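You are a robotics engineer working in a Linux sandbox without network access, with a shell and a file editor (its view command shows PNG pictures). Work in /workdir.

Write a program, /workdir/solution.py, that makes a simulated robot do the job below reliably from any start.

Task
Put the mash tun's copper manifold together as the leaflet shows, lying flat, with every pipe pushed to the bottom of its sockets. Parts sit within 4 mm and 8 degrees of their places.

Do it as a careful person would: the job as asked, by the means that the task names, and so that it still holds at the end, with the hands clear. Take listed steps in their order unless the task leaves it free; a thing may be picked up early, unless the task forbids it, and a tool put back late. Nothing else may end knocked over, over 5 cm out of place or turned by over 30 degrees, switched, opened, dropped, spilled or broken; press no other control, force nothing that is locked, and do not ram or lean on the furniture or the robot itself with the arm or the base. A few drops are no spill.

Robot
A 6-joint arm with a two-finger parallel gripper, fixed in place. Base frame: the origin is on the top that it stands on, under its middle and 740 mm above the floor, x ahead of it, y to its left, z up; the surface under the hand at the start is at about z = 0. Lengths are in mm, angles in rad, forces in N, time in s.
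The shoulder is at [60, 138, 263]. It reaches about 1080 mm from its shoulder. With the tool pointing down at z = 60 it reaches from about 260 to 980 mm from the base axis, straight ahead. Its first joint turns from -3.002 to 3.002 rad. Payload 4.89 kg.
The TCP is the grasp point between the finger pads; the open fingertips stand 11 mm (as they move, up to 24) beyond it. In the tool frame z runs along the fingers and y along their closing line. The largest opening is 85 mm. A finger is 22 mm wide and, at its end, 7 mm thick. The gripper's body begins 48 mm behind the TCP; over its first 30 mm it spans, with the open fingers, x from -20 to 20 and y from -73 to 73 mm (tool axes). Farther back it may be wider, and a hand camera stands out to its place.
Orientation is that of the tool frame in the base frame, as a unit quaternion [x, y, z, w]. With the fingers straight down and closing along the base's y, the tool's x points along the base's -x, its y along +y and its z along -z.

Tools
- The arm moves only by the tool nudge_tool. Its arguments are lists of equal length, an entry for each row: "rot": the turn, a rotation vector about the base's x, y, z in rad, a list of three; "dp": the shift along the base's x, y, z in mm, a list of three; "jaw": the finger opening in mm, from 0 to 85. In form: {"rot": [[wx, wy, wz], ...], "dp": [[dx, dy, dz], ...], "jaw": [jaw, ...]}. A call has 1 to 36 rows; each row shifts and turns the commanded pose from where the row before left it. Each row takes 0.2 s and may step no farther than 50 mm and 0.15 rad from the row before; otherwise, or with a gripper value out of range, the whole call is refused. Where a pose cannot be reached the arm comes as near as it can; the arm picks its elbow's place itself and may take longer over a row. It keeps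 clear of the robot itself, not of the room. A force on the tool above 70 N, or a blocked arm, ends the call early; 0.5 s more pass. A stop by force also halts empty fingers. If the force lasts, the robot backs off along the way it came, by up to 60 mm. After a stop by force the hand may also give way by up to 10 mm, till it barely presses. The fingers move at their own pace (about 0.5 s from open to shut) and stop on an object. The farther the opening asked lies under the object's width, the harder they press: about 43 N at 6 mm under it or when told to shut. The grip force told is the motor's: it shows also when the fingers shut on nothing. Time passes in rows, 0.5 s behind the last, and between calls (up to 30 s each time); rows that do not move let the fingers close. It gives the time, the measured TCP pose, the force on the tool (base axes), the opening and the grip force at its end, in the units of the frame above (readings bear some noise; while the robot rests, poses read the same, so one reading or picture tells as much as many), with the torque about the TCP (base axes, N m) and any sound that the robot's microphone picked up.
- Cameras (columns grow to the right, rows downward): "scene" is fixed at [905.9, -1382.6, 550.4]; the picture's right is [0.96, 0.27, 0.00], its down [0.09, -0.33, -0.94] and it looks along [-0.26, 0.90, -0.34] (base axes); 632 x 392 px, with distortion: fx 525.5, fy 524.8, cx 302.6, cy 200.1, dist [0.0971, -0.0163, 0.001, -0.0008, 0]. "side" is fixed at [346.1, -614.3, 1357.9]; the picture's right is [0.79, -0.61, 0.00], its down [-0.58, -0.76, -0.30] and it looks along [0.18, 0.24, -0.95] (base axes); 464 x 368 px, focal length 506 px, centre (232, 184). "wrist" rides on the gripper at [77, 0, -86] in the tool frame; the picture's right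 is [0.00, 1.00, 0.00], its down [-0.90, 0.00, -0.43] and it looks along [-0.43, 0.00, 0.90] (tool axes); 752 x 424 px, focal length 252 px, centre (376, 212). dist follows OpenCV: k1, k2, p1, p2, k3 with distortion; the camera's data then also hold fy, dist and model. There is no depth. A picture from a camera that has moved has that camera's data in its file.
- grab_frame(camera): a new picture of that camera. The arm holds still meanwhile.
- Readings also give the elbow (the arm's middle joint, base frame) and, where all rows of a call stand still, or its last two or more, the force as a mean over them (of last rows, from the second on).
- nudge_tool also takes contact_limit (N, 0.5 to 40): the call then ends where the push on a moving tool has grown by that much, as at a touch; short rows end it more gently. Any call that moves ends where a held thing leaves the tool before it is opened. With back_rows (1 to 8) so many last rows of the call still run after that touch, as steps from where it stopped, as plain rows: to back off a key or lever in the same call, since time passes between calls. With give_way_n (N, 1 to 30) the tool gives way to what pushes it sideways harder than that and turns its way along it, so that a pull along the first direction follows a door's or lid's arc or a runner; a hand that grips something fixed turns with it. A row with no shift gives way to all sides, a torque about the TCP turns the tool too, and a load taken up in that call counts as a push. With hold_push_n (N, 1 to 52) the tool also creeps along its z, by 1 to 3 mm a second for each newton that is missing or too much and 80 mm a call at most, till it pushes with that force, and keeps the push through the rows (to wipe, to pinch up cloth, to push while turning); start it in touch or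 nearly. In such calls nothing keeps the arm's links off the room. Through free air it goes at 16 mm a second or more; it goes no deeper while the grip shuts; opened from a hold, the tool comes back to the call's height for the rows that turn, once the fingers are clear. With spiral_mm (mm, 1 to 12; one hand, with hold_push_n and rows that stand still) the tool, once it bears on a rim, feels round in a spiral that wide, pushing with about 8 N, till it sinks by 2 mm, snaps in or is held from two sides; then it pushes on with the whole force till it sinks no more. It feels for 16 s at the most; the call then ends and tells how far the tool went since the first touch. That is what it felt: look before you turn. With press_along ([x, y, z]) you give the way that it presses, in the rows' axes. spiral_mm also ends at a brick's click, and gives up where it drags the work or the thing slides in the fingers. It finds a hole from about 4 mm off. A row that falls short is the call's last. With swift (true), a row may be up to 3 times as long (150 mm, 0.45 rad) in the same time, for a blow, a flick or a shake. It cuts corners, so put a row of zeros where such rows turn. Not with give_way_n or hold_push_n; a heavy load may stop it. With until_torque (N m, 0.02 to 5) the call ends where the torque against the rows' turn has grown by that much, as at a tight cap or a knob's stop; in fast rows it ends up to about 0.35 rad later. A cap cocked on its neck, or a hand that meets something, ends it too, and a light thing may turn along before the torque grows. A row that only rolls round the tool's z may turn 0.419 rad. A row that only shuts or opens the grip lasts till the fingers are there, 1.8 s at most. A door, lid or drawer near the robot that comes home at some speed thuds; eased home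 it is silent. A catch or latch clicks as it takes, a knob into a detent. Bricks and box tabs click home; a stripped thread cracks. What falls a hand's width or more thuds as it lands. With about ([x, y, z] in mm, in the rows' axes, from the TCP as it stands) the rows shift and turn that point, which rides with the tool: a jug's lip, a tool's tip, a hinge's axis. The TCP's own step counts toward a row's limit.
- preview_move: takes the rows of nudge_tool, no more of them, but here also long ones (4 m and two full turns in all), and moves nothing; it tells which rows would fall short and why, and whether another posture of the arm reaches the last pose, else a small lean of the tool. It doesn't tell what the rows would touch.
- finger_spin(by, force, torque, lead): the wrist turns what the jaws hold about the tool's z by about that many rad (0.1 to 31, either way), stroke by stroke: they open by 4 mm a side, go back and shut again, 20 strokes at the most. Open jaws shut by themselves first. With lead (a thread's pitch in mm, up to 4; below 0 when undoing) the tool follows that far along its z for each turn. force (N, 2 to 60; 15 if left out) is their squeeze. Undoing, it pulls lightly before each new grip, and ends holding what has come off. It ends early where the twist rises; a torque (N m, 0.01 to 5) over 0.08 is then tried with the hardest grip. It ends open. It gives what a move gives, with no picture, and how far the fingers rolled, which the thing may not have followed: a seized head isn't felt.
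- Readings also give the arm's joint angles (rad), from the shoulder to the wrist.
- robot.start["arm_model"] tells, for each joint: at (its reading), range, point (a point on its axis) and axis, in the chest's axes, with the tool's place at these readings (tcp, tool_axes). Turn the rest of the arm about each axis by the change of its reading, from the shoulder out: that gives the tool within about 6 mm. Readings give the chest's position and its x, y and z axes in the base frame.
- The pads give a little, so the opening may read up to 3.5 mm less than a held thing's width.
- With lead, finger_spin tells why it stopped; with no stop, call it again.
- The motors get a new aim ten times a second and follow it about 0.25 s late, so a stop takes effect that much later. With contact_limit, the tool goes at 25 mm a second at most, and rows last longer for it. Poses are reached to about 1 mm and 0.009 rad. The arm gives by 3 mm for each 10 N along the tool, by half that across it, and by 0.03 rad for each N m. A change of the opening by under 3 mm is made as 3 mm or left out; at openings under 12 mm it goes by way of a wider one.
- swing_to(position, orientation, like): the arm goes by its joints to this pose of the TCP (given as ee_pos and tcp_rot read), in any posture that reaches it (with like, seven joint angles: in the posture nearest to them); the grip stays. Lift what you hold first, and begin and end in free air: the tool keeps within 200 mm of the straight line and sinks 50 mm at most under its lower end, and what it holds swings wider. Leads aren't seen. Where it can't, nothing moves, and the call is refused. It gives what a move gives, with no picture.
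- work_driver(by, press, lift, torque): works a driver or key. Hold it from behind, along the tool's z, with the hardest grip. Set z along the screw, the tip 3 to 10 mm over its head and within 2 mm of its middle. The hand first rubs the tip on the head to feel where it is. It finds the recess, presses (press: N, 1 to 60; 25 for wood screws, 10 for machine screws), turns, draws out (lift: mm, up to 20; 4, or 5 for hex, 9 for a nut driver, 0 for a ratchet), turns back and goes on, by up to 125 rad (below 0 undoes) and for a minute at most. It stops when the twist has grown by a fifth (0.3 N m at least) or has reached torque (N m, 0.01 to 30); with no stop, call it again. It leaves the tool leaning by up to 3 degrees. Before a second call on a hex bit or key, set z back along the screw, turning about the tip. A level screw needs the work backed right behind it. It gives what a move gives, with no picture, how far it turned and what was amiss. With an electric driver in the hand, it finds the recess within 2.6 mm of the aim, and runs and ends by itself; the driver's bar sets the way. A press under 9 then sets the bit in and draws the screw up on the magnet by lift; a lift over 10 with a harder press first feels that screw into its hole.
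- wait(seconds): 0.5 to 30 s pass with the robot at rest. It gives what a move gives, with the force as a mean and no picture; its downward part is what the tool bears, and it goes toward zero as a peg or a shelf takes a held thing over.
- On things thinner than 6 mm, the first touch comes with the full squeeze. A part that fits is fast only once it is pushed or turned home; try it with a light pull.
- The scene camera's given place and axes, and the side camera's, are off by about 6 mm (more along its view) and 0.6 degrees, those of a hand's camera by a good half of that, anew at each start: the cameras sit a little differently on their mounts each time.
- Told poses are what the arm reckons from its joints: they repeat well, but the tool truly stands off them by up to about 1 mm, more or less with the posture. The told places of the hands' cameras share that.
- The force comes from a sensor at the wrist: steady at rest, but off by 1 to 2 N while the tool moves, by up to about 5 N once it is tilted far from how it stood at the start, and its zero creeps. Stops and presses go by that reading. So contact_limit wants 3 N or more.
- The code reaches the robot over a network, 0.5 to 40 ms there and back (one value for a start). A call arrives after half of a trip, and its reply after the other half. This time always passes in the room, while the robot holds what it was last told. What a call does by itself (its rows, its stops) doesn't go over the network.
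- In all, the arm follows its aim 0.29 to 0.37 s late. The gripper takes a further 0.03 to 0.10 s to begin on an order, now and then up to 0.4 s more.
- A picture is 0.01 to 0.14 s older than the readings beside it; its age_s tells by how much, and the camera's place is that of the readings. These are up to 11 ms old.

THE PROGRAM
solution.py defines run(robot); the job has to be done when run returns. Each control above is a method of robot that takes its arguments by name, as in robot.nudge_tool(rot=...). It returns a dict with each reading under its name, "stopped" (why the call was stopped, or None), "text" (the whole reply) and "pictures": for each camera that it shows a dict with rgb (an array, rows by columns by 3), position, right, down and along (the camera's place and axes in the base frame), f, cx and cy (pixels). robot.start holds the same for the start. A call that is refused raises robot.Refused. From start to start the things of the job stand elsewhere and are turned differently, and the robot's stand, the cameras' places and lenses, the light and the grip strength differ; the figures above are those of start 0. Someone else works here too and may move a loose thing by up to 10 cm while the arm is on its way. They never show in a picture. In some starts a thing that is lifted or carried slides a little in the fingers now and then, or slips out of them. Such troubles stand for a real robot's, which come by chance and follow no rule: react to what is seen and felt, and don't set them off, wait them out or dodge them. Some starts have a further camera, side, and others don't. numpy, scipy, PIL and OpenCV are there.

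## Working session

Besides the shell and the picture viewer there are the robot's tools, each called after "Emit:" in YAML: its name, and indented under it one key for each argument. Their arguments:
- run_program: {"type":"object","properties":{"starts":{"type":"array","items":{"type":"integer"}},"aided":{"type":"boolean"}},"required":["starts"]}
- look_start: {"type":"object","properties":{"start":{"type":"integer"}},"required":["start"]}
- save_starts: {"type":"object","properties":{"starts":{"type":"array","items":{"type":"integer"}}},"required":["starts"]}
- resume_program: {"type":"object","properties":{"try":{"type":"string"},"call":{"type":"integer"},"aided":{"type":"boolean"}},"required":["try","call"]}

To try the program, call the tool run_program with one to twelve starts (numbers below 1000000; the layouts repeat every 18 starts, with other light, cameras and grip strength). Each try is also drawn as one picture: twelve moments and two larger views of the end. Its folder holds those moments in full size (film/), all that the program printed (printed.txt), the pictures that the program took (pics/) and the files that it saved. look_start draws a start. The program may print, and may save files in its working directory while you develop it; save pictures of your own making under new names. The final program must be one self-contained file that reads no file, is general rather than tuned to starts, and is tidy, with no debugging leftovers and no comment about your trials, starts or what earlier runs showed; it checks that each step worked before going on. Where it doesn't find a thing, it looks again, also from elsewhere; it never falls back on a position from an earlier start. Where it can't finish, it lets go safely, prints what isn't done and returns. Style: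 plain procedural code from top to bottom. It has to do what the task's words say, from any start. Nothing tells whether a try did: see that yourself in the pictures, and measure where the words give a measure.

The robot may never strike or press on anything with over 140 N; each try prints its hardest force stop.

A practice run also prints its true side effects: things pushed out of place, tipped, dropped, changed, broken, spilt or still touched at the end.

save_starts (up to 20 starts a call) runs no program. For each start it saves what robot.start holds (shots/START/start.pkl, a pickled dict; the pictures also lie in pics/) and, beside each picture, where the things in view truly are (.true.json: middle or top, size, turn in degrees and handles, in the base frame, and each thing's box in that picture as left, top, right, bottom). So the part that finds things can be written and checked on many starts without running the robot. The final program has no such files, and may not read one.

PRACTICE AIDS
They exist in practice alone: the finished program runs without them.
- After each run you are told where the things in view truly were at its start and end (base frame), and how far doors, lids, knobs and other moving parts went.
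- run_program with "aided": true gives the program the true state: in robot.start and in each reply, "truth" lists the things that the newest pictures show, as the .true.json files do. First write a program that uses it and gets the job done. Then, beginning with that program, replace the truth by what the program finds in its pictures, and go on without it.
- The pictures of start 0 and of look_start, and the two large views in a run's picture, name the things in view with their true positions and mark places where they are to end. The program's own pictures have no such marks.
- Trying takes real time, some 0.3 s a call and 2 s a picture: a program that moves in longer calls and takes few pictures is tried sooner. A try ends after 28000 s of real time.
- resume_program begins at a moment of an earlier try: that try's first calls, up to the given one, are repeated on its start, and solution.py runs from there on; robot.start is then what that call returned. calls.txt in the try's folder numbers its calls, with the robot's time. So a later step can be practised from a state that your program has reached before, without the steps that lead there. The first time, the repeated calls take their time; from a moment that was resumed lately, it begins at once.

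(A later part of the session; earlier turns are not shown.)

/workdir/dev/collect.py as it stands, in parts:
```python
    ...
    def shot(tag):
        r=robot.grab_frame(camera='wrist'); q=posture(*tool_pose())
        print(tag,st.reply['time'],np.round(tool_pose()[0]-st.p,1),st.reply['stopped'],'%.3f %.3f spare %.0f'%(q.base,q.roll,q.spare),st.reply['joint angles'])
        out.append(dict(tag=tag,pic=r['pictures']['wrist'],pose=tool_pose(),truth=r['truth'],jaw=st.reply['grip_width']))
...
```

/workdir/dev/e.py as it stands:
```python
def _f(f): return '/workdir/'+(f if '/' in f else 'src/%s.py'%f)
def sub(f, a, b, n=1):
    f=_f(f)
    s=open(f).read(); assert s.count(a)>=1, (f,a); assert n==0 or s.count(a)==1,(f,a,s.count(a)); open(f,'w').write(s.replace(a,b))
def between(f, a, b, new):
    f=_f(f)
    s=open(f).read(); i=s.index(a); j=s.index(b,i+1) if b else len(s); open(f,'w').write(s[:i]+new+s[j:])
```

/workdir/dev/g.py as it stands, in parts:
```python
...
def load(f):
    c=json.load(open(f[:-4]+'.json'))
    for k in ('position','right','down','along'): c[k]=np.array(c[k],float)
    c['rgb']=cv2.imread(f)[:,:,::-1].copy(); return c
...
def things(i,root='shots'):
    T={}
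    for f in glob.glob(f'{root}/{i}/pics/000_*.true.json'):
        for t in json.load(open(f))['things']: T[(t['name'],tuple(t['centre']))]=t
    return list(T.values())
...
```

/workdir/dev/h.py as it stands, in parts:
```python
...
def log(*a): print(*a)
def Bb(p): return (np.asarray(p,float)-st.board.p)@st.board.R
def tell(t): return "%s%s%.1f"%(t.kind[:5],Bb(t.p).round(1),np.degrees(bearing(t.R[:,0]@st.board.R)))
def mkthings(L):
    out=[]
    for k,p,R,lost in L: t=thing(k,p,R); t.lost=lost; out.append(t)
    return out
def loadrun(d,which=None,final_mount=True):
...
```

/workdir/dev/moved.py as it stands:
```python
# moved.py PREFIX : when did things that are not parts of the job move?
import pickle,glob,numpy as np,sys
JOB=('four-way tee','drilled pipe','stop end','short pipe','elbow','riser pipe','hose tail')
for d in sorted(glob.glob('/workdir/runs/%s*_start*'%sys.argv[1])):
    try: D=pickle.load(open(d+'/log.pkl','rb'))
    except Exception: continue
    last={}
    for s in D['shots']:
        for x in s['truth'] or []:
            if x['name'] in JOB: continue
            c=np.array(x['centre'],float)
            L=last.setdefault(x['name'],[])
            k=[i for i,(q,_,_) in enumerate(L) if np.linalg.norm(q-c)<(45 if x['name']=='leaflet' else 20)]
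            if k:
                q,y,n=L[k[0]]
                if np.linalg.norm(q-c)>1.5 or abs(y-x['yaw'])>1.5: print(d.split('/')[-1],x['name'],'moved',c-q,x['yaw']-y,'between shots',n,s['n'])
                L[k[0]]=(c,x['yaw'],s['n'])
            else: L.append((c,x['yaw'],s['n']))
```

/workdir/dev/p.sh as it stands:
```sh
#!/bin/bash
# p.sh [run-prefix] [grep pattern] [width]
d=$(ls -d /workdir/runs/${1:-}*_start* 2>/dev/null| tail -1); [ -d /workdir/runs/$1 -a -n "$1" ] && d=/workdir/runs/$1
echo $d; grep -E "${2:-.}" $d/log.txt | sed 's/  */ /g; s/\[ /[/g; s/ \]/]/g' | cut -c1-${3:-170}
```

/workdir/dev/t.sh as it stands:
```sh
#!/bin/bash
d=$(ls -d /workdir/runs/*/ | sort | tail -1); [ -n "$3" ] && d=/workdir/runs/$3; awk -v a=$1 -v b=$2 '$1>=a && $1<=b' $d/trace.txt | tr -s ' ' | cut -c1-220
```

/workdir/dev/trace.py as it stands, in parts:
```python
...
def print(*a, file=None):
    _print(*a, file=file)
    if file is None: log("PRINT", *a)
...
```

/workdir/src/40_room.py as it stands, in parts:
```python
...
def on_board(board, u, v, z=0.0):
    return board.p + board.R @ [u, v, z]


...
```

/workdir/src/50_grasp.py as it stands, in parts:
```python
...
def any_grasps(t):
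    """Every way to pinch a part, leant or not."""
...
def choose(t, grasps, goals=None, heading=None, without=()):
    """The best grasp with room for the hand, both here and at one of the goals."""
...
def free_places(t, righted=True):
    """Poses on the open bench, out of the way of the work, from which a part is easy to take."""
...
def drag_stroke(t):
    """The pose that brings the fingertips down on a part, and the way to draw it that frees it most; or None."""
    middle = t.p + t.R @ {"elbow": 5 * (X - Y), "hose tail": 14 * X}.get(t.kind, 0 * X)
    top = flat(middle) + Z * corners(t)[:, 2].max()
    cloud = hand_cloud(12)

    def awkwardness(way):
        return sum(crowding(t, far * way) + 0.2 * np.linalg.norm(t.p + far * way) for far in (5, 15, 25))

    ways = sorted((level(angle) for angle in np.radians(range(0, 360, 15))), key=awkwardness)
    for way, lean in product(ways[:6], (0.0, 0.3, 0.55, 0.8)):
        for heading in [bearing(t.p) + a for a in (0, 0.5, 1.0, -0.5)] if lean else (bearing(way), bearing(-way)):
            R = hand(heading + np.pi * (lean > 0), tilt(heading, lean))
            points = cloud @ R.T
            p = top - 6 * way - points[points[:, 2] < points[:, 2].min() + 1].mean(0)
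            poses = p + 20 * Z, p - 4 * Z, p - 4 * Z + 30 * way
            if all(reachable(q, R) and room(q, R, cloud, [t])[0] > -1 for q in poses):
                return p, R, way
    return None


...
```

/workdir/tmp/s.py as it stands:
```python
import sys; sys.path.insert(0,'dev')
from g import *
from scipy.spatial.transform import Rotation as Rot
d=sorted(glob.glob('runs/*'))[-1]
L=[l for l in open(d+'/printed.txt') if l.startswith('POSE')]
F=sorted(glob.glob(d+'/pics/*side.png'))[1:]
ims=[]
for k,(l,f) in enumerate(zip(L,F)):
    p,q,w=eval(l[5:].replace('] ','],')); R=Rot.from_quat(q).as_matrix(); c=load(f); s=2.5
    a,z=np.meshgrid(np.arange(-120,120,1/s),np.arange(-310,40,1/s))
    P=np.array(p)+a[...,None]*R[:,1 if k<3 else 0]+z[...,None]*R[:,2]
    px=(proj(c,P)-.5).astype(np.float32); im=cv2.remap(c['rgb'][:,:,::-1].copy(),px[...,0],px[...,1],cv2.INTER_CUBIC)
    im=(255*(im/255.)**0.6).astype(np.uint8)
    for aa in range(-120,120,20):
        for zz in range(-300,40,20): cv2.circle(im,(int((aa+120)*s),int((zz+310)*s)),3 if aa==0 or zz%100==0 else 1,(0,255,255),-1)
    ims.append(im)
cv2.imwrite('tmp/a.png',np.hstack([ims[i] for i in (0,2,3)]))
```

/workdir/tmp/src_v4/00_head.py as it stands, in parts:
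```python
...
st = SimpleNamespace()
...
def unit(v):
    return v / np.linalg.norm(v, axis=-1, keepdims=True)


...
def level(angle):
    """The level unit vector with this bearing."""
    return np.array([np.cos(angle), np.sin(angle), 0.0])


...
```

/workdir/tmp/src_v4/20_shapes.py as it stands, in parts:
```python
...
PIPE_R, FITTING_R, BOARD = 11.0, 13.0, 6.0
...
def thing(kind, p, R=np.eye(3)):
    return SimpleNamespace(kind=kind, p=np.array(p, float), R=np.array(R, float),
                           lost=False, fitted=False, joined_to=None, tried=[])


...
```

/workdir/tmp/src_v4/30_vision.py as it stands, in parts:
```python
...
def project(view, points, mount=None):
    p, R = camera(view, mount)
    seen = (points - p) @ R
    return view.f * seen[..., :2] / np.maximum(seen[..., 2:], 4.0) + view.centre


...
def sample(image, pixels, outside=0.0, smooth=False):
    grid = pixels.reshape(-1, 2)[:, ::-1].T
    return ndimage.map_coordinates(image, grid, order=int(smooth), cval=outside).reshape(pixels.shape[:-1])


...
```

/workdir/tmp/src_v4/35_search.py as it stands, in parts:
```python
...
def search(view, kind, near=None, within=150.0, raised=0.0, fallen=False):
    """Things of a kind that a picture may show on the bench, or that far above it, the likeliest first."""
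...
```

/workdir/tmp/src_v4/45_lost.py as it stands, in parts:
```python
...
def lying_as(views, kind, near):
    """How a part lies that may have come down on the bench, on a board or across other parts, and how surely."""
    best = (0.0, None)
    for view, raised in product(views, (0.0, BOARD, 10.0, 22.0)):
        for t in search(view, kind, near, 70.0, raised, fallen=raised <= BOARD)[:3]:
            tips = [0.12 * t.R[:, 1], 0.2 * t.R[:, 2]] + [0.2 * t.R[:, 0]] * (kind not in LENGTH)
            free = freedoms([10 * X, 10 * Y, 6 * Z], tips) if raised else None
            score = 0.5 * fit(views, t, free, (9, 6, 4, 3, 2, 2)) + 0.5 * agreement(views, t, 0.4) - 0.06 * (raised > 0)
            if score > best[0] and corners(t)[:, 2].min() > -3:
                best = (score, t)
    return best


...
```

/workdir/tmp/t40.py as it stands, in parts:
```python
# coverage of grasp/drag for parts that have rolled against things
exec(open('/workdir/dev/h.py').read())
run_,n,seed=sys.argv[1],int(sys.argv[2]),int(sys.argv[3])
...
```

Emit:
run_program:
  starts: [65,66,67,68,69,70,71,72]
  aided: true

```text
start 65: the program ran to its end; ended at 541 s after 368 calls; force stops 0; side effects: none; picture: runs/034_start65/film.png
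truly, at the start (base frame, mm): four-way tee middle [440.0, -220.0, 22.0], turned -49.0 degrees; drilled pipe middle [450.0, 34.0, 17.0], turned -45.0 degrees; stop end middle [364.0, -53.0, 19.0], turned -45.0 degrees; drilled pipe middle [485.0, -1.0, 17.0], turned -45.0 degrees; stop end middle [400.0, -88.0, 19.0], turned -45.0 degrees; drilled pipe middle [521.0, -37.0, 17.0], turned -45.0 degrees; stop end middle [435.0, -123.0, 19.0], turned -45.0 degrees; short pipe middle [781.0, -280.0, 17.0], turned 45.0 degrees; elbow middle [761.0, -429.0, 13.0], turned 92.0 degrees; short pipe middle [816.0, -244.0, 17.0], turned 45.0 degrees; elbow middle [915.0, -359.0, 13.0], turned 14.0 degrees; riser pipe middle [881.0, -310.0, 59.0], turned -45.0 degrees; hose tail middle [553.0, -295.0, 26.0], turned -177.0 degrees; grist tray middle [309.0, 62.0, 20.0], turned -45.0 degrees; fluted roller middle [344.0, 216.0, 23.0], turned -135.0 degrees; crank middle [241.0, 133.0, 11.0], turned 45.0 degrees
truly, at the end (base frame, mm): four-way tee middle [525.0, -96.0, 22.0], turned 45.0 degrees; drilled pipe middle [644.0, -95.0, 13.0], turned -135.0 degrees; stop end middle [695.0, -147.0, 13.0], turned 45.0 degrees; drilled pipe middle [524.0, -215.0, 13.0], turned -135.0 degrees; stop end middle [576.0, -266.0, 13.0], turned 45.0 degrees; drilled pipe middle [584.0, -155.0, 13.0], turned 45.0 degrees; stop end middle [635.0, -206.0, 13.0], turned 45.0 degrees; short pipe middle [489.0, -120.0, 13.0], turned 136.0 degrees; elbow middle [471.0, -150.0, 13.0], turned 44.0 degrees; short pipe middle [549.0, -60.0, 13.0], turned 135.0 degrees; elbow middle [579.0, -42.0, 13.0], turned -45.0 degrees; riser pipe middle [519.0, -90.0, 78.0], turned -90.0 degrees; hose tail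 middle [519.0, -91.0, 138.0], turned 73.0 degrees; leaflet middle [811.0, -39.0, 133.0], turned -47.0 degrees; grist tray middle [309.0, 62.0, 20.0], turned -45.0 degrees
Setback: the drilled pipe slipped out of the fingers
The manifold is together.

start 66: the program ran to its end; ended at 665 s after 448 calls; force stops 0; side effects: none; picture: runs/034_start66/film.png
truly, at the start (base frame, mm): four-way tee middle [628.0, -409.0, 22.0], turned -25.0 degrees; drilled pipe middle [485.0, -1.0, 17.0], turned -45.0 degrees; stop end middle [400.0, -88.0, 19.0], turned -45.0 degrees; drilled pipe middle [521.0, -37.0, 17.0], turned -45.0 degrees; stop end middle [435.0, -123.0, 19.0], turned -45.0 degrees; drilled pipe middle [556.0, -72.0, 17.0], turned -45.0 degrees; stop end middle [470.0, -159.0, 19.0], turned -45.0 degrees; short pipe middle [816.0, -315.0, 17.0], turned 45.0 degrees; elbow middle [651.0, -133.0, 13.0], turned 139.0 degrees; short pipe middle [852.0, -280.0, 17.0], turned 45.0 degrees; elbow middle [901.0, -484.0, 13.0], turned 48.0 degrees; riser pipe middle [916.0, -345.0, 59.0], turned -45.0 degrees; hose tail middle [780.0, -579.0, 26.0], turned 86.0 degrees; grist tray middle [345.0, 27.0, 20.0], turned -45.0 degrees; crank middle [277.0, 98.0, 11.0], turned 45.0 degrees; fluted roller middle [379.0, 180.0, 23.0], turned -135.0 degrees
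truly, at the end (base frame, mm): four-way tee middle [560.0, -132.0, 22.0], turned 45.0 degrees; drilled pipe middle [559.0, -251.0, 13.0], turned 45.0 degrees; stop end middle [731.0, -181.0, 13.0], turned 45.0 degrees; drilled pipe middle [619.0, -191.0, 13.0], turned -135.0 degrees; stop end middle [610.0, -302.0, 13.0], turned 45.0 degrees; drilled pipe middle [679.0, -131.0, 13.0], turned -135.0 degrees; stop end middle [670.0, -242.0, 13.0], turned 45.0 degrees; short pipe middle [524.0, -156.0, 13.0], turned -45.0 degrees; elbow middle [506.0, -186.0, 13.0], turned 45.0 degrees; short pipe middle [584.0, -96.0, 13.0], turned 135.0 degrees; elbow middle [614.0, -78.0, 13.0], turned -45.0 degrees; riser pipe middle [554.0, -126.0, 78.0], turned 131.0 degrees; hose tail middle [554.0, -126.0, 138.0], turned 56.0 degrees; leaflet middle [834.0, -72.0, 133.0], turned -45.0 degrees; grist tray middle [345.0, 27.0, 20.0], turned -45.0 degrees
Setback: the drilled pipe slipped out of the fingers
Setback: the riser slipped out of the fingers
The manifold is together.

start 67: the program ran to its end; ended at 691 s after 482 calls; force stops 0; side effects: none; picture: runs/034_start67/film.png
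truly, at the start (base frame, mm): four-way tee middle [640.0, -287.0, 22.0], turned -44.0 degrees; drilled pipe middle [485.0, -72.0, 17.0], turned -45.0 degrees; stop end middle [400.0, -159.0, 19.0], turned -45.0 degrees; drilled pipe middle [521.0, -108.0, 17.0], turned -45.0 degrees; stop end middle [435.0, -194.0, 19.0], turned -45.0 degrees; drilled pipe middle [556.0, -143.0, 17.0], turned -45.0 degrees; stop end middle [470.0, -230.0, 19.0], turned -45.0 degrees; short pipe middle [816.0, -386.0, 17.0], turned 45.0 degrees; elbow middle [647.0, -467.0, 13.0], turned -107.0 degrees; short pipe middle [852.0, -350.0, 17.0], turned 45.0 degrees; elbow middle [690.0, -235.0, 13.0], turned 121.0 degrees; riser pipe middle [916.0, -416.0, 59.0], turned -45.0 degrees; hose tail middle [979.0, -405.0, 26.0], turned -102.0 degrees; leaflet middle [834.0, -124.0, 133.0], turned -48.0 degrees; fluted roller middle [379.0, 110.0, 23.0], turned -135.0 degrees; grist tray middle [345.0, -44.0, 20.0], turned -45.0 degrees
truly, at the end (base frame, mm): four-way tee middle [562.0, -202.0, 22.0], turned 45.0 degrees; drilled pipe middle [681.0, -200.0, 13.0], turned -135.0 degrees; stop end middle [612.0, -371.0, 13.0], turned 45.0 degrees; drilled pipe middle [561.0, -320.0, 13.0], turned 45.0 degrees; stop end middle [732.0, -251.0, 13.0], turned 45.0 degrees; drilled pipe middle [621.0, -261.0, 13.0], turned 45.0 degrees; stop end middle [672.0, -312.0, 13.0], turned 45.0 degrees; short pipe middle [526.0, -225.0, 13.0], turned 135.0 degrees; elbow middle [616.0, -147.0, 13.0], turned -44.0 degrees; short pipe middle [586.0, -166.0, 13.0], turned 135.0 degrees; elbow middle [508.0, -255.0, 13.0], turned 44.0 degrees; riser pipe middle [556.0, -196.0, 78.0], turned 140.0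 degrees; hose tail middle [556.0, -196.0, 138.0], turned 168.0 degrees; leaflet middle [834.0, -124.0, 133.0], turned -48.0 degrees; grist tray middle [345.0, -44.0, 20.0], turned -45.0 degrees
Setback: the tee slipped out of the fingers
Setback: the elbow slipped out of the fingers
Setback: the elbow slipped out of the fingers
Setback: the stop end slipped out of the fingers
Setback: the riser slipped out of the fingers
The manifold is together.

start 68: the program ran to its end; ended at 608 s after 444 calls; force stops 0; side effects: none; picture: runs/034_start68/film.png
truly, at the start (base frame, mm): four-way tee middle [677.0, -280.0, 22.0], turned 39.0 degrees; drilled pipe middle [485.0, -72.0, 17.0], turned -45.0 degrees; stop end middle [400.0, -159.0, 19.0], turned -45.0 degrees; drilled pipe middle [521.0, -108.0, 17.0], turned -45.0 degrees; stop end middle [435.0, -194.0, 19.0], turned -45.0 degrees; drilled pipe middle [556.0, -143.0, 17.0], turned -45.0 degrees; stop end middle [470.0, -230.0, 19.0], turned -45.0 degrees; short pipe middle [816.0, -386.0, 17.0], turned 45.0 degrees; elbow middle [651.0, -403.0, 13.0], turned 76.0 degrees; short pipe middle [852.0, -350.0, 17.0], turned 45.0 degrees; elbow middle [510.0, -378.0, 13.0], turned -29.0 degrees; riser pipe middle [916.0, -416.0, 59.0], turned -45.0 degrees; hose tail middle [732.0, -383.0, 26.0], turned 59.0 degrees; fluted roller middle [379.0, 110.0, 23.0], turned -135.0 degrees; grist tray middle [345.0, -44.0, 20.0], turned -45.0 degrees; leaflet middle [310.0, 409.0, 133.0], turned -45.0 degrees
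truly, at the end (base frame, mm): four-way tee middle [564.0, -199.0, 22.0], turned 45.0 degrees; drilled pipe middle [562.0, -319.0, 13.0], turned 45.0 degrees; stop end middle [613.0, -370.0, 13.0], turned 45.0 degrees; drilled pipe middle [623.0, -258.0, 13.0], turned -135.0 degrees; stop end middle [674.0, -310.0, 13.0], turned 45.0 degrees; drilled pipe middle [683.0, -198.0, 13.0], turned -135.0 degrees; stop end middle [734.0, -249.0, 13.0], turned 45.0 degrees; short pipe middle [528.0, -223.0, 13.0], turned -45.0 degrees; elbow middle [618.0, -145.0, 13.0], turned -45.0 degrees; short pipe middle [588.0, -163.0, 13.0], turned 136.0 degrees; elbow middle [509.0, -254.0, 13.0], turned 44.0 degrees; riser pipe middle [558.0, -193.0, 78.0], turned 110.0 degrees; hose tail middle [558.0, -193.0, 138.0], turned 44.0 degrees; leaflet middle [828.0, -125.0, 133.0], turned -47.0 degrees; grist tray middle [345.0, -44.0, 20.0], turned -45.0 degrees
Setback: the drilled pipe slipped out of the fingers
Setback: the stop end slipped out of the fingers
Setback: the riser slipped out of the fingers
The manifold is together.

start 69: the program ran to its end; ended at 907 s after 652 calls; force stops 0; side effects: none; picture: runs/034_start69/film.png
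truly, at the start (base frame, mm): four-way tee middle [644.0, -191.0, 22.0], turned 142.0 degrees; drilled pipe middle [485.0, -72.0, 17.0], turned -45.0 degrees; stop end middle [400.0, -159.0, 19.0], turned -45.0 degrees; drilled pipe middle [521.0, -108.0, 17.0], turned -45.0 degrees; stop end middle [435.0, -194.0, 19.0], turned -45.0 degrees; drilled pipe middle [556.0, -143.0, 17.0], turned -45.0 degrees; stop end middle [470.0, -230.0, 19.0], turned -45.0 degrees; short pipe middle [816.0, -386.0, 17.0], turned 45.0 degrees; elbow middle [877.0, -578.0, 13.0], turned -174.0 degrees; short pipe middle [852.0, -351.0, 17.0], turned 45.0 degrees; elbow middle [738.0, -239.0, 13.0], turned 105.0 degrees; riser pipe middle [916.0, -416.0, 59.0], turned -45.0 degrees; hose tail middle [657.0, -287.0, 26.0], turned -123.0 degrees; grist tray middle [345.0, -44.0, 20.0], turned -45.0 degrees
truly, at the end (base frame, mm): four-way tee middle [563.0, -201.0, 22.0], turned 45.0 degrees; drilled pipe middle [681.0, -200.0, 13.0], turned -136.0 degrees; stop end middle [612.0, -371.0, 13.0], turned 45.0 degrees; drilled pipe middle [561.0, -320.0, 13.0], turned -135.0 degrees; stop end middle [672.0, -312.0, 13.0], turned 45.0 degrees; drilled pipe middle [621.0, -261.0, 13.0], turned 45.0 degrees; stop end middle [732.0, -251.0, 13.0], turned -136.0 degrees; short pipe middle [527.0, -225.0, 13.0], turned 134.0 degrees; elbow middle [616.0, -146.0, 13.0], turned -44.0 degrees; short pipe middle [587.0, -165.0, 13.0], turned 136.0 degrees; elbow middle [508.0, -255.0, 13.0], turned 44.0 degrees; riser pipe middle [557.0, -195.0, 78.0], turned -90.0 degrees; hose tail middle [557.0, -195.0, 138.0], turned 139.0 degrees; leaflet middle [825.0, -115.0, 133.0], turned -47.0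 degrees; grist tray middle [345.0, -44.0, 20.0], turned -45.0 degrees
Setback: the tee slipped out of the fingers
Setback: the short pipe slipped out of the fingers
Setback: the elbow slipped out of the fingers
Setback: the elbow slipped out of the fingers
Setback: the hose tail slipped out of the fingers
Setback: the drilled pipe slipped out of the fingers
Setback: the drilled pipe is not to be seen
Setback: the drilled pipe is not to be seen
Setback: the stop end slipped out of the fingers
Setback: the stop end will not go onto the drilled pipe
The manifold is together.

start 70: the program ran to its end; ended at 616 s after 424 calls; force stops 0; side effects: none; picture: runs/034_start70/film.png
truly, at the start (base frame, mm): four-way tee middle [574.0, -237.0, 22.0], turned -131.0 degrees; drilled pipe middle [485.0, -72.0, 17.0], turned -45.0 degrees; stop end middle [400.0, -159.0, 19.0], turned -45.0 degrees; drilled pipe middle [521.0, -108.0, 17.0], turned -45.0 degrees; stop end middle [435.0, -194.0, 19.0], turned -45.0 degrees; drilled pipe middle [556.0, -143.0, 17.0], turned -45.0 degrees; stop end middle [470.0, -230.0, 19.0], turned -45.0 degrees; short pipe middle [816.0, -386.0, 17.0], turned 45.0 degrees; elbow middle [641.0, -345.0, 13.0], turned -38.0 degrees; short pipe middle [852.0, -351.0, 17.0], turned 45.0 degrees; elbow middle [960.0, -466.0, 13.0], turned -108.0 degrees; riser pipe middle [916.0, -416.0, 59.0], turned -45.0 degrees; hose tail middle [643.0, -205.0, 26.0], turned -11.0 degrees; leaflet middle [871.0, -147.0, 133.0], turned -39.0 degrees
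truly, at the end (base frame, mm): four-way tee middle [563.0, -200.0, 22.0], turned 45.0 degrees; drilled pipe middle [682.0, -199.0, 13.0], turned -136.0 degrees; stop end middle [613.0, -370.0, 13.0], turned 45.0 degrees; drilled pipe middle [562.0, -319.0, 13.0], turned -135.0 degrees; stop end middle [672.0, -311.0, 13.0], turned 45.0 degrees; drilled pipe middle [622.0, -260.0, 13.0], turned -135.0 degrees; stop end middle [732.0, -251.0, 13.0], turned 45.0 degrees; short pipe middle [527.0, -224.0, 13.0], turned -45.0 degrees; elbow middle [509.0, -254.0, 13.0], turned 45.0 degrees; short pipe middle [587.0, -164.0, 13.0], turned -45.0 degrees; elbow middle [617.0, -146.0, 13.0], turned -44.0 degrees; riser pipe middle [557.0, -195.0, 78.0], turned 22.0 degrees; hose tail middle [557.0, -195.0, 138.0], turned -81.0 degrees; leaflet middle [871.0, -147.0, 133.0], turned -39.0 degrees; grist tray middle [345.0, -44.0, 20.0], turned -45.0 degrees
Setback: the elbow slipped out of the fingers
Setback: the elbow slipped out of the fingers
Setback: the drilled pipe slipped out of the fingers
Setback: the stop end slipped out of the fingers
The manifold is together.

start 71: the program ran to its end; ended at 757 s after 482 calls; force stops 0; side effects: none; picture: runs/034_start71/film.png
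truly, at the start (base frame, mm): four-way tee middle [774.0, -201.0, 22.0], turned -9.0 degrees; drilled pipe middle [485.0, -1.0, 17.0], turned -45.0 degrees; stop end middle [400.0, -88.0, 19.0], turned -45.0 degrees; drilled pipe middle [521.0, -37.0, 17.0], turned -45.0 degrees; stop end middle [435.0, -123.0, 19.0], turned -45.0 degrees; drilled pipe middle [556.0, -72.0, 17.0], turned -45.0 degrees; stop end middle [470.0, -159.0, 19.0], turned -45.0 degrees; short pipe middle [816.0, -315.0, 17.0], turned 45.0 degrees; elbow middle [996.0, -250.0, 13.0], turned 63.0 degrees; short pipe middle [852.0, -280.0, 17.0], turned 45.0 degrees; elbow middle [539.0, -380.0, 13.0], turned 7.0 degrees; riser pipe middle [916.0, -345.0, 59.0], turned -45.0 degrees; hose tail middle [720.0, -320.0, 26.0], turned 155.0 degrees; grist tray middle [345.0, 27.0, 20.0], turned -45.0 degrees
truly, at the end (base frame, mm): four-way tee middle [562.0, -130.0, 22.0], turned 45.0 degrees; drilled pipe middle [681.0, -129.0, 13.0], turned -135.0 degrees; stop end middle [732.0, -181.0, 13.0], turned 45.0 degrees; drilled pipe middle [561.0, -249.0, 13.0], turned 46.0 degrees; stop end middle [613.0, -300.0, 13.0], turned 45.0 degrees; drilled pipe middle [621.0, -189.0, 13.0], turned 45.0 degrees; stop end middle [672.0, -241.0, 13.0], turned 45.0 degrees; short pipe middle [526.0, -154.0, 13.0], turned -45.0 degrees; elbow middle [616.0, -76.0, 13.0], turned -44.0 degrees; short pipe middle [586.0, -95.0, 13.0], turned 134.0 degrees; elbow middle [508.0, -185.0, 13.0], turned 45.0 degrees; riser pipe middle [556.0, -124.0, 78.0], turned -43.0 degrees; hose tail middle [556.0, -124.0, 138.0], turned 126.0 degrees; leaflet middle [836.0, -45.0, 133.0], turned -44.0 degrees; grist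 tray middle [345.0, 27.0, 20.0], turned -45.0 degrees
Setback: the short pipe slipped out of the fingers
Setback: the elbow slipped out of the fingers
The manifold is together.

start 72: the program ran to its end; ended at 620 s after 432 calls; force stops 0; side effects: none; picture: runs/034_start72/film.png
truly, at the start (base frame, mm): four-way tee middle [677.0, -368.0, 22.0], turned -180.0 degrees; drilled pipe middle [450.0, -37.0, 17.0], turned -45.0 degrees; stop end middle [364.0, -124.0, 19.0], turned -45.0 degrees; drilled pipe middle [485.0, -72.0, 17.0], turned -45.0 degrees; stop end middle [400.0, -159.0, 19.0], turned -45.0 degrees; drilled pipe middle [521.0, -108.0, 17.0], turned -45.0 degrees; stop end middle [435.0, -194.0, 19.0], turned -45.0 degrees; short pipe middle [781.0, -351.0, 17.0], turned 45.0 degrees; elbow middle [558.0, -347.0, 13.0], turned -70.0 degrees; short pipe middle [816.0, -315.0, 17.0], turned 45.0 degrees; elbow middle [711.0, -476.0, 13.0], turned 51.0 degrees; riser pipe middle [881.0, -380.0, 59.0], turned -45.0 degrees; hose tail middle [945.0, -312.0, 26.0], turned 83.0 degrees
truly, at the end (base frame, mm): four-way tee middle [526.0, -166.0, 22.0], turned 45.0 degrees; drilled pipe middle [645.0, -165.0, 13.0], turned -135.0 degrees; stop end middle [577.0, -336.0, 13.0], turned 45.0 degrees; drilled pipe middle [525.0, -285.0, 13.0], turned -135.0 degrees; stop end middle [637.0, -275.0, 13.0], turned 45.0 degrees; drilled pipe middle [586.0, -225.0, 13.0], turned 45.0 degrees; stop end middle [696.0, -216.0, 13.0], turned 45.0 degrees; short pipe middle [490.0, -190.0, 13.0], turned 135.0 degrees; elbow middle [472.0, -220.0, 13.0], turned 44.0 degrees; short pipe middle [550.0, -130.0, 13.0], turned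 -45.0 degrees; elbow middle [580.0, -112.0, 13.0], turned -44.0 degrees; riser pipe middle [520.0, -160.0, 78.0], turned -90.0 degrees; hose tail middle [520.0, -161.0, 138.0], turned 9.0 degrees; leaflet middle [767.0, -59.0, 133.0], turned -43.0 degrees; grist tray middle [309.0, -9.0, 20.0], turned -45.0 degrees
Setback: the short pipe slipped out of the fingers
Setback: the elbow slipped out of the fingers
Setback: the drilled pipe slipped out of the fingers
Setback: the drilled pipe slipped out of the fingers
Setback: the stop end slipped out of the fingers
The manifold is together.
```

```bash
cd /workdir; python3 dev/score.py 034; python3 dev/moved.py 034
```

```text
034_start65 L11 541s worst 1.1 hose tail (0.7, -0.7, -0.5) tee yaw 45.0 {'SLIP': 1, 'Setback': 1} retries 0 0 0
034_start66 L12 665s worst 2.3 stop end (0.1, 2.3, -0.5) tee yaw 45.0 {'SLIP': 2, 'missed': 1, 'dragged': 1, 'Setback': 2} retries 0 0 0
034_start67 L13 691s worst 1.8 drilled pipe (-0.8, 1.6, -0.5) tee yaw 45.0 {'SLIP': 5, 'Setback': 5} retries 1 0 0
034_start68 L14 608s worst 2.3 elbow (-0.0, -2.3, -0.5) tee yaw 45.0 {'SLIP': 3, 'missed': 1, 'Setback': 3} retries 0 0 0
034_start69 L15 907s worst 1.8 drilled pipe (-0.8, -1.6, -0.5) tee yaw 45.0 {'SLIP': 7, 'Setback': 10} retries 1 0 0
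034_start70 L16 616s worst 1.5 stop end (0.1, -1.4, -0.5) tee yaw 45.0 {'SLIP': 4, 'Setback': 4} retries 0 0 0
034_start71 L17 757s worst 1.8 elbow (0.7, -1.6, -0.5) tee yaw 45.0 {'SLIP': 2, 'stroke': 3, 'dragged': 2, 'poked': 1, 'Setback': 2} retries 0 0 0
034_start72 L0 620s worst 1.5 stop end (0.1, 1.4, -0.5) tee yaw 45.0 {'SLIP': 5, 'Setback': 5} retries 0 0 0
```

```bash
cd /workdir; ls tmp/*leaf* pics 2>/dev/null | head; dev/p.sh 034_start69 "drill.*(DROP|SLIP)|DROP drill|examined drill|again drill|PRINT.*drill" 170;  dev/p.sh 034_start71 "stroke|raked|dragged|again elbow|on top" 130; for s in 56 58; do grep -B4 "arm was stopped" runs/032_start$s/log.txt | sed 's/  */ /g' | cut -c1-130; done
```

```text
pics:
/workdir/runs/034_start69
391.9 #285/71 DROP drilled pipe [100.4 -85.6 89.9] v [73. -34.4 0.]
396.0 #286/71 PRINT Setback: the drilled pipe slipped out of the fingers
414.6 #300/77 examined drill[100.8 -17.2 16.]51.2 0.48 drill[93.6 -28.6 44.2]55.6
421.8 #306/80 examined drill[80.4 -52. 16.]57.2 0.47 drill[87.5 -36.7 43.7]55.5
437.8 #318/86 examined drill[40. -67. 11.]51.2 0.00 None
464.0 #330/92 PRINT Setback: the drilled pipe is not to be seen
481.8 #342/98 examined drill[100.9 -16.6 16.]51.2 0.48 drill[93.4 -29.2 44.6]55.5
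489.3 #348/101 examined drill[79.8 -52.4 16.]57.2 0.17 drill[78.9 -31.6 11.]51.8
525.4 #368/111 PRINT Setback: the drilled pipe is not to be seen
543.2 #380/117 examined drill[100.8 -16.3 16.]51.2 0.57 drill[92.1 -33.9 49.7]55.2
550.7 #386/120 examined drill[78.4 -54.4 16.]57.2 0.46 drill[87.7 -36.7 43.2]55.6
557.1 #390/122 found again drill[92.1 -33.9 49.7]55.2 pitch -2 up 1.00 score 0.57 true[88.8 -38.9 54.] y-36 t90
795.7 #572/158 PRINT Setback: the stop end will not go onto the drilled pipe
/workdir/runs/034_start71
192.8 #130/33 stroke -89.40 65 [480.1 191.1 101.3]
208.7 #135/34 raked elbow[484. 125.7 13.]137.6 0.93 true[478.2 126.6 13.] y138 t0
228.8 #147/38 found again elbow[484.2 126.1 13.]137.1 pitch 0 up 1.00 score 0.93 true[484.2 125.2 13.] y138 t0
241.1 #151/38 on top [0.5 0.8 -0.5] [0.1 -0.1 2.7]
243.8 #152/38 dragged elbow[484.2 126.1 13.]137.1 [0. 1. 0.] lean 17 [-0.7 -2.4 5.3]
254.0 #159/41 found again elbow[484.1 150.2 13.]134.2 pitch 0 up 1.00 score 0.92 true[484.3 150. 13.] y135 t0
267.6 #165/42 stroke -90.76 35 [478.2 172.1 105.1]
277.4 #170/43 raked elbow[486.1 121.8 13.]140.9 0.91 true[485. 121. 13.] y141 t0
294.2 #182/47 found again elbow[486.1 121.8 13.]140.6 pitch 0 up 1.00 score 0.93 true[486.3 121. 13.] y141 t0
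306.1 #186/47 on top [0.6 0.2 -0.8] [-0.9 0.2 3.5]
308.8 #187/47 dragged elbow[486.1 121.8 13.]140.6 [0. 1. 0.] lean 17 [-0.1 -2.1 4.1]
318.5 #194/50 found again elbow[486.5 146.7 13.]138.8 pitch 0 up 1.00 score 0.93 true[486.7 145.8 13.] y139 t0
332.2 #200/51 stroke -91.00 35 [480.2 170.6 105.5]
342.0 #205/52 raked elbow[487.9 119.9 13.]140.6 0.90 true[488.1 118.9 13.] y140 t0
358.5 #217/56 found again elbow[488. 120. 13.]139.6 pitch 0 up 1.00 score 0.94 true[488.2 118.9 13.] y140 t0
429.3 #253/65 found again elbow[103.2 68.5 13.]3.0 pitch 0 up 1.00 score 0.94 true[103.5 68.4 13.] y4 t0
339.2 #233/67 examined elbow[ 180.7 -225.2 18. ]-45.1 0.81 elbow[ 182.7 -225.6 13.7]-53.8
339.2 #233/67 found again elbow[ 182.7 -225.6 13.7]-53.8 pitch 3 up 0.03 score 0.81 true[ 182.6 -225.6 12.1] y126 t90
343.9 #235/68 see elbow[ 182.3 -224.8 13.7]-54.8 0.84/0.95/0.2 true[ 182.7 -225.5 12.1] y126 t90 lean 15 cost 4.5
355.8 #240/68 STOP reach
355.8 #240/68 PRINT Setback: the arm was stopped on its way
276.6 #195/52 examined elbow[ 267.9 -144.4 35. ]14.9 0.84 elbow[ 283.4 -156.5 12.9]-126.1
276.6 #195/52 found again elbow[ 283.4 -156.5 12.9]-126.1 pitch 52 up 0.60 score 0.84 true[ 283.6 -157.8 12.4] y-130 t55
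280.8 #197/53 see elbow[ 283. -156.1 12.9]-125.6 0.89/0.92/-0.1 true[ 283.6 -157.7 12.4] y-130 t55 lean 10 cost 4.7
292.2 #202/53 STOP reach
292.2 #202/53 PRINT Setback: the arm was stopped on its way
```

```bash
cd /workdir; dev/t.sh 239 245 032_start56 | cut -c1-150; dev/t.sh 201 206 032_start58 | cut -c1-150; sed -n '240p' runs/032_start56/calls.txt | cut -c1-200; grep -h "STOP reach" runs/02[4-8]*/log.txt runs/03*/log.txt | wc -l; grep -l "STOP reach" runs/02[4-8]*/log.txt runs/03*/log.txt; ls runs/032_start56; cat dev/h.py | head -40
```

```text
239 351.7 2 dp [ 0. 0. 14.] -> [ 190.2 -228. 47.9] h34 l15 F [ 0.1 -1. -1.6] jaw 34/43.2 g21 
240 355.8 18 dp [ 95.9 -117.3 -3.6] -> [ 285.6 -346.2 59.1] h10 l48 F [ 1.2 0.5 -0.6] jaw 34/43.2 g20 
241 356.7 1 dp [ 0. 0. -44.1] -> [ 285.6 -346.1 59.1] h10 l48 F [ 1.3 0.1 -1. ] jaw 34/43.2 g21 {'contact_limit': 4} 
242 357.8 1 dp [0. 0. 0.] -> [ 285.6 -346.1 59.1] h10 l48 F [ 1.3 0.5 -0.3] jaw 51/51.2 g0 
243 359.1 3 dp [-33. -4.9 30.2] -> [ 253.1 -351.2 89. ] h10 l48 F [ 1.6 0.4 -1.5] jaw 51/51.2 g0 
244 364.9 25 dp [-63.1 274.5 113.8] -> [190. -74.8 203.7] h-90 l0 F [ 0.2 -0.9 0. ] jaw 51/51.2 g0 
245 366.2 1 dp [0. 0. 0.] -> [189.7 -75.5 203.5] h-90 l0 F [ 0.4 -0.4 0.2] jaw 85/85.2 g0 
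201 287.8 2 dp [ 0. 0. 14.] -> [ 279. -151.1 46.9] h47 l10 F [ 0.1 0.3 -0.6] jaw 34/42.7 g19 
202 292.2 19 dp [-45. -77.9 -3.7] -> [ 234.7 -229.1 54.3] h10 l45 F [ 1.4 -0.7 1.9] jaw 34/42.7 g19 
203 294.9 10 dp [ 1.9 5. -10.9] -> [ 237.2 -224.1 43.8] h-9 l45 F [ 0.9 -1.5 1.5] jaw 34/42.7 g19 
204 look 54
205 296.1 1 dp [-2.9 -0.8 -9.7] -> [ 233.8 -224.9 33.7] h-9 l45 F [ 1.3 -1.1 1.3] jaw 34/42.7 g19 {'contact_limit': 8} 
206 297.5 1 dp [ 0. 0. -10.5] -> [ 233.9 -224.9 26. ] h-9 l45 F [ 1.7 -1.1 2.4] jaw 34/42.7 g19 {'contact_limit': 4} stopped in row 1: the force on th
240 355.8 s nudge_tool
16
runs/024_start23/log.txt
runs/032_start56/log.txt
runs/032_start57/log.txt
runs/032_start58/log.txt
runs/033_start61/log.txt
calls.txt
film
film.png
log.pkl
log.txt
pics
printed.txt
solution.py
trace.txt
# offline harness: loads the sources into this namespace
import glob,pickle,json,sys,time
for f in sorted(glob.glob('/workdir/src/*.py')): exec(compile(open(f).read(),f,'exec'))
np.set_printoptions(precision=2,suppress=True,linewidth=200)
U=level(-np.pi/4); V=level(np.pi/4)
def toB(p): p=np.asarray(p,float); return np.array([p@U,p@V,p[2]])
def setpose(p,R,jaw):
    st.reply=dict(st.reply,ee_pos=p,tcp_rot=Rotation.from_matrix(R).as_quat(),grip_width=jaw); st.aim=(p,R)
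def loadset(s):
    D=pickle.load(open(f'/workdir/runs/011_start{s}/set.pkl','rb'))
    st.reply=D['start']; read_arm(st.reply['arm_model']); st.mount=np.zeros(6); st.things=[]
    views=[]
    for x in D['shots']:
        setpose(*x['pose'],x['jaw']); v=develop(x['pic']); v.tag=x['tag']; v.rgb=x['pic']['rgb']; views.append(v)
    T={}
    for x in D['shots']:
        for t in x['truth']: T[(t['name'],tuple(t['centre']))]=t
    for t in D['truth']: T[(t['name'],tuple(t['centre']))]=t
    return views,list(T.values())
def loadpic(f):
    c=json.load(open(f[:-4]+'.json')); c['rgb']=cv2.imread(f)[:,:,::-1].copy()
    Rc=np.column_stack([c['right'],c['down'],c['along']])
    a=np.radians(25.5); M=np.array([[0,1,0],[-np.cos(a),0,-np.sin(a)],[-np.sin(a),0,np.cos(a)]]).T
    R=Rc@M.T; p=np.array(c['position'])-R@np.array([77,0,-86.])
    return c,p,R
NAMES={'four-way tee':'tee','riser pipe':'riser'}
def true_things(T):
    out=[]
    for t in T:
        k=NAMES.get(t['name'],t['name']); c=np.array(t['centre'],float); R=turn(Z*np.radians(t['yaw']))
        if k=='tee': out.append(thing(k,flat(c)+Z*13+R@Y*8.5,R))
        elif k=='elbow': out.append(thing(k,c+R@np.array([-8.5,8.5,0]),R))
        elif k in('riser','hose tail'): out.append(thing(k,c,UPRIGHT))
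        elif k in SHAPES: out.append(thing(k,c,R@turn(Z*np.pi/2)))
    return out
def draw(v,things,s=1,hand=True,crop=None):
    im=cv2.resize(v.rgb[:,:,::-1].copy(),None,fx=s,fy=s,interpolation=cv2.INTER_CUBIC)
    for t in things:
        pts,px,n=outline(v,t,hidden(v,t.kind,t))
        for q in px: cv2.circle(im,tuple(np.round((q+0.5)*s-0.5).astype(int).tolist()),0,(0,255,0),-1)
```

```bash
cd /workdir; python3 - <<'EOF'
exec(open('/workdir/dev/h.py').read())
import re
for run_ in ('032_start56','032_start57','032_start58','033_start61','024_start23'):
    L=open(f'/workdir/runs/{run_}/log.txt').read().split('\n'); T=open(f'/workdir/runs/{run_}/trace.txt').read().split('\n')
    ns=[int(re.search(r'#(\d+)/',l).group(1)) for l in L if 'STOP reach' in l][:2]
    for n in ns:
        print(run_, [re.sub(' +',' ',t)[:110] for t in T if t.startswith('%d '%n)])
EOF
grep -n "out of reach" -r runs/032_start56/*.txt | head -3; python3 - <<'EOF'
import pickle
D=pickle.load(open('/workdir/runs/032_start56/log.pkl','rb'))
print(D['start']['arm_model']['range'])
EOF
```

```text
032_start56 ['240 355.8 18 dp [ 95.9 -117.3 -3.6] -> [ 285.6 -346.2 59.1] h10 l48 F [ 1.2 0.5 -0.6] jaw 34/43.2 g20 ']
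032_start56 ["241 356.7 1 dp [ 0. 0. -44.1] -> [ 285.6 -346.1 59.1] h10 l48 F [ 1.3 0.1 -1. ] jaw 34/43.2 g21 {'contact_limi"]
032_start57 ["262 368.3 1 dp [ 18.6 8.7 -24.5] -> [ 116. -222.9 30.9] h25 l40 F [-0.2 0.2 -0.3] jaw 37/36.9 g0 {'contact_lim"]
032_start58 ['202 292.2 19 dp [-45. -77.9 -3.7] -> [ 234.7 -229.1 54.3] h10 l45 F [ 1.4 -0.7 1.9] jaw 34/42.7 g19 ']
033_start61 ['109 177.7 5 dp [ 0.1 -0.1 0. ] -> [ 366. -122.1 89.6] h-6 l36 F [-0. 1.3 0.8] jaw 17/26.7 g18 ']
033_start61 ['111 179.8 3 dp [ 24.2 -10.8 36.4] -> [ 366.5 -123.1 92.4] h-6 l36 F [-0.5 1.1 1.3] jaw 50/50.1 g0 ']
024_start23 ['563 831.2 31 dp [1203.8 -8.1 99.3] -> [-465.3 -28.7 167.8] h114 l3 F [-0.2 -0.4 -0.2] jaw 85/85.3 g0 ']
024_start23 ['565 833.0 3 dp [-2.3 -0.4 44.9] -> [-465.3 -28.6 167.8] h114 l3 F [-0.4 -0.1 -0.4] jaw 85/85.3 g0 ']
[[-2.96706, 2.96706], [-1.65806, 1.95477], [0.0, 0.0], [0.03491, 2.86234], [-1.15192, 4.76475], [-2.96706, 2.96706], [-3.05433, 3.05433]]
```

```bash
cd /workdir; cat > tmp/ed.py <<'EOF'
exec(open('/workdir/dev/e.py').read())
sub('50_grasp', '''    ways = sorted((level(angle) for angle in np.radians(range(0, 360, 15))), key=awkwardness)
    for way, lean in product(ways[:6], (0.0, 0.3, 0.55, 0.8)):
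''', '''    def frees(way):
        moved = thing(t.kind, t.p + 20 * way, t.R)
        return choose(moved, any_grasps(moved), free_places(t, righted=False), without=[t]) is not None

    ways = sorted((level(angle) for angle in np.radians(range(0, 360, 15))), key=awkwardness)[:10]
    inward = [way for way in ways if way @ unit(t.p) < 0.3]
    for way, lean in product([way for way in ways if frees(way)] + inward, (0.0, 0.3, 0.55, 0.8)):
''')
sub('45_lost', '(0.0, BOARD, 10.0, 22.0)', '(0.0, BOARD, 10.0, 22.0, 40.0)')
EOF
python3 tmp/ed.py; cat > tmp/t41.py <<'EOF'
exec(open('/workdir/dev/h.py').read())
for run_,n in (('034_start71',38),('034_start71',47),('031_start53',30)):
    views,D=loadrun(run_,which=[n+1]); v=views[0]
    st.things=mkthings(v.shot['things']); st.board=st.things[0]
    t=max((s for s in st.things if s.kind=='elbow'),key=lambda s:Bb(s.p)[1]); t.lost=False
    t.p=on_board(st.board,*{38:(484.2,126.1,13),47:(486.1,121.8,13),30:(484.1,126.1,13)}[n])
    t0=time.time(); g=choose(t,any_grasps(t),free_places(t,False)); s=drag_stroke(t)
    print(tell(t),g and g.cost, s and (s[2]@st.board.R, np.degrees(np.arccos(-s[1][2,2]))), time.time()-t0)
    if s:
        t.p=t.p+20*s[2]; g=choose(t,any_grasps(t),free_places(t,False)); print('   after',g and g.cost)
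EOF
python3 tmp/t41.py; (python3 tmp/t40.py 028_start49 60 1 > tmp/o1.txt &  python3 tmp/t40.py 028_start44 16 2 > tmp/o2.txt; wait); cat tmp/o1.txt tmp/o2.txt | grep -E "drag|STUCK" | sed 's/  */ /g' | cut -c1-150; cat tmp/o?.txt | wc -l
```

```text
elbow[484.2 126.1  13. ]137.1 None (array([ 0.87, -0.5 ,  0.  ]), np.float64(17.188733853924724)) 6.65854549407959
   after 7.791505004274315
elbow[486.1 121.8  13. ]140.6 None (array([ 0.97, -0.26,  0.  ]), np.float64(17.188733853924724)) 7.008981227874756
   after 3.6124052870354375
elbow[484.1 126.1  13. ]138.5 None (array([ 0.87, -0.5 ,  0.  ]), np.float64(17.188733853924724)) 6.975061655044556
   after 8.957464691656487
short[497.2 170. 11. ]2.0 r1049: drag -120/l46/18 drag -105/l46/18 GRASP cost 22 13s
hose [496.4 170. 12.1]52.0 r1049: STUCK 3s
riser[248.2 105. 11. ]-3.1 r799: drag -135/l46/18 GRASP cost 20 17s
drill[307.5 98. 11. ]0.2 r848: drag -150/l32/8 drag -165/l17/1 drag -165/l17/0 drag -165/l17/0 drag -165/l17/0 drag -165/l17/0 78s
riser[511.1 170. 11. ]7.4 r1062: STUCK 4s
drill[113.3 109. 11. ]-0.7 r687: drag -150/l46/18 GRASP cost 21 17s
tee[482. 170. 13.]-138.7 r1036: STUCK 11s
hose [ 88.7 110. 12.1]165.8 r668: drag -75/l46/18 GRASP cost 14 12s
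riser[294.4 101. 11. ]-5.4 r837: drag -135/l46/18 GRASP cost 13 13s
drill[277.1 100. 11. ]-0.1 r822: drag -150/l32/18 GRASP cost 16 14s
riser[362.4 107. 11. ]1.6 r796: drag -135/l46/18 GRASP cost 13 14s
drill[367.9 109. 11. ]-1.9 r801: drag -135/l46/17 GRASP cost 21 18s
hose [485.1 170. 12.1]114.8 r933: STUCK 5s
stop [450.6 106. 13. ]-114.6 r870: drag 30/l17/18 GRASP cost 4 6s
drill[247. 109. 11.]1.2 r705: drag -105/l46/18 GRASP cost 7 15s
riser[159.5 114. 11. ]-1.3 r644: drag -150/l46/18 drag -90/l0/18 GRASP cost 3 28s
stop [ 77.8 111. 13. ]36.4 r586: drag -45/l32/18 GRASP cost 6 6s
63
```

```bash
cd /workdir; python3 - <<'EOF'
exec(open('/workdir/dev/h.py').read())
D=pickle.load(open('/workdir/runs/032_start55/log.pkl','rb'))
views,D=loadrun('032_start55',which=[30,31,32,33,37,38,39,40,41,42,43])
rise=unit(np.array([0,133.,266]))
a,b=np.meshgrid(np.arange(-210,210,0.33),np.arange(297,0,-0.33))
best=np.zeros(a.shape); out=np.zeros(a.shape+(3,),np.uint8)
for v in views:
    st.things=mkthings(v.shot['things']); L=[t for t in st.things if t.kind=='leaflet'][0]
    P=L.p+(a[...,None]*X+b[...,None]*rise+2*Y)@L.R.T
    px=project(v,P).astype(np.float32); n=L.R@np.array([0,-rise[2],rise[1]])
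    d=v.p-P; q=(d@n)/np.linalg.norm(d,axis=-1)**3*(sample(v.hand,px,1)==0)*(((P-v.p)@v.R)[...,2]>20)
    im=cv2.remap(v.rgb[:,:,::-1].copy(),px[...,0],px[...,1],cv2.INTER_CUBIC)
    m=q>best; out[m]=im[m]; best[m]=q[m]
cv2.imwrite('/workdir/tmp/a.png',out)
EOF
```

```text
(no output)
```

View /workdir/tmp/a.png

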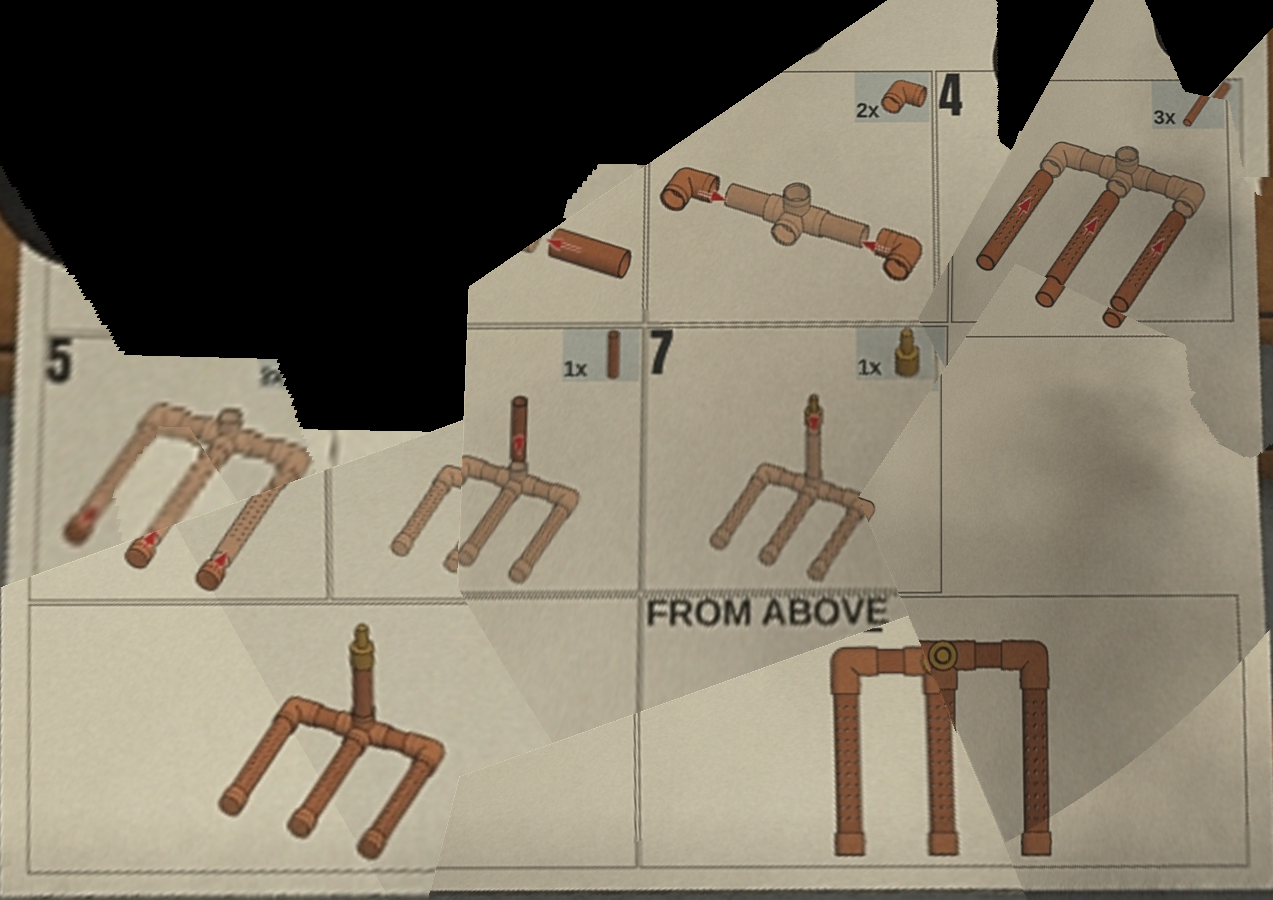

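```bash
cd /workdir; python3 - <<'EOF'
from PIL import Image
import glob
o=Image.new('RGB',(1500,1000))
for i,r in enumerate(['034_start72','034_start69','032_start62','034_start66']):
    fs=sorted(glob.glob(f'/workdir/runs/{r}/pics/*wrist*.png'),key=lambda f:int(f.split('/')[-1].split('_')[0]))
    im=Image.open(fs[-2]).crop((151,0,601,300)).resize((750,500),Image.LANCZOS)
    o.paste(im,(750*(i%2),500*(i//2)))
o.save('/workdir/tmp/a.png')
EOF
```

```text
(no output)
```

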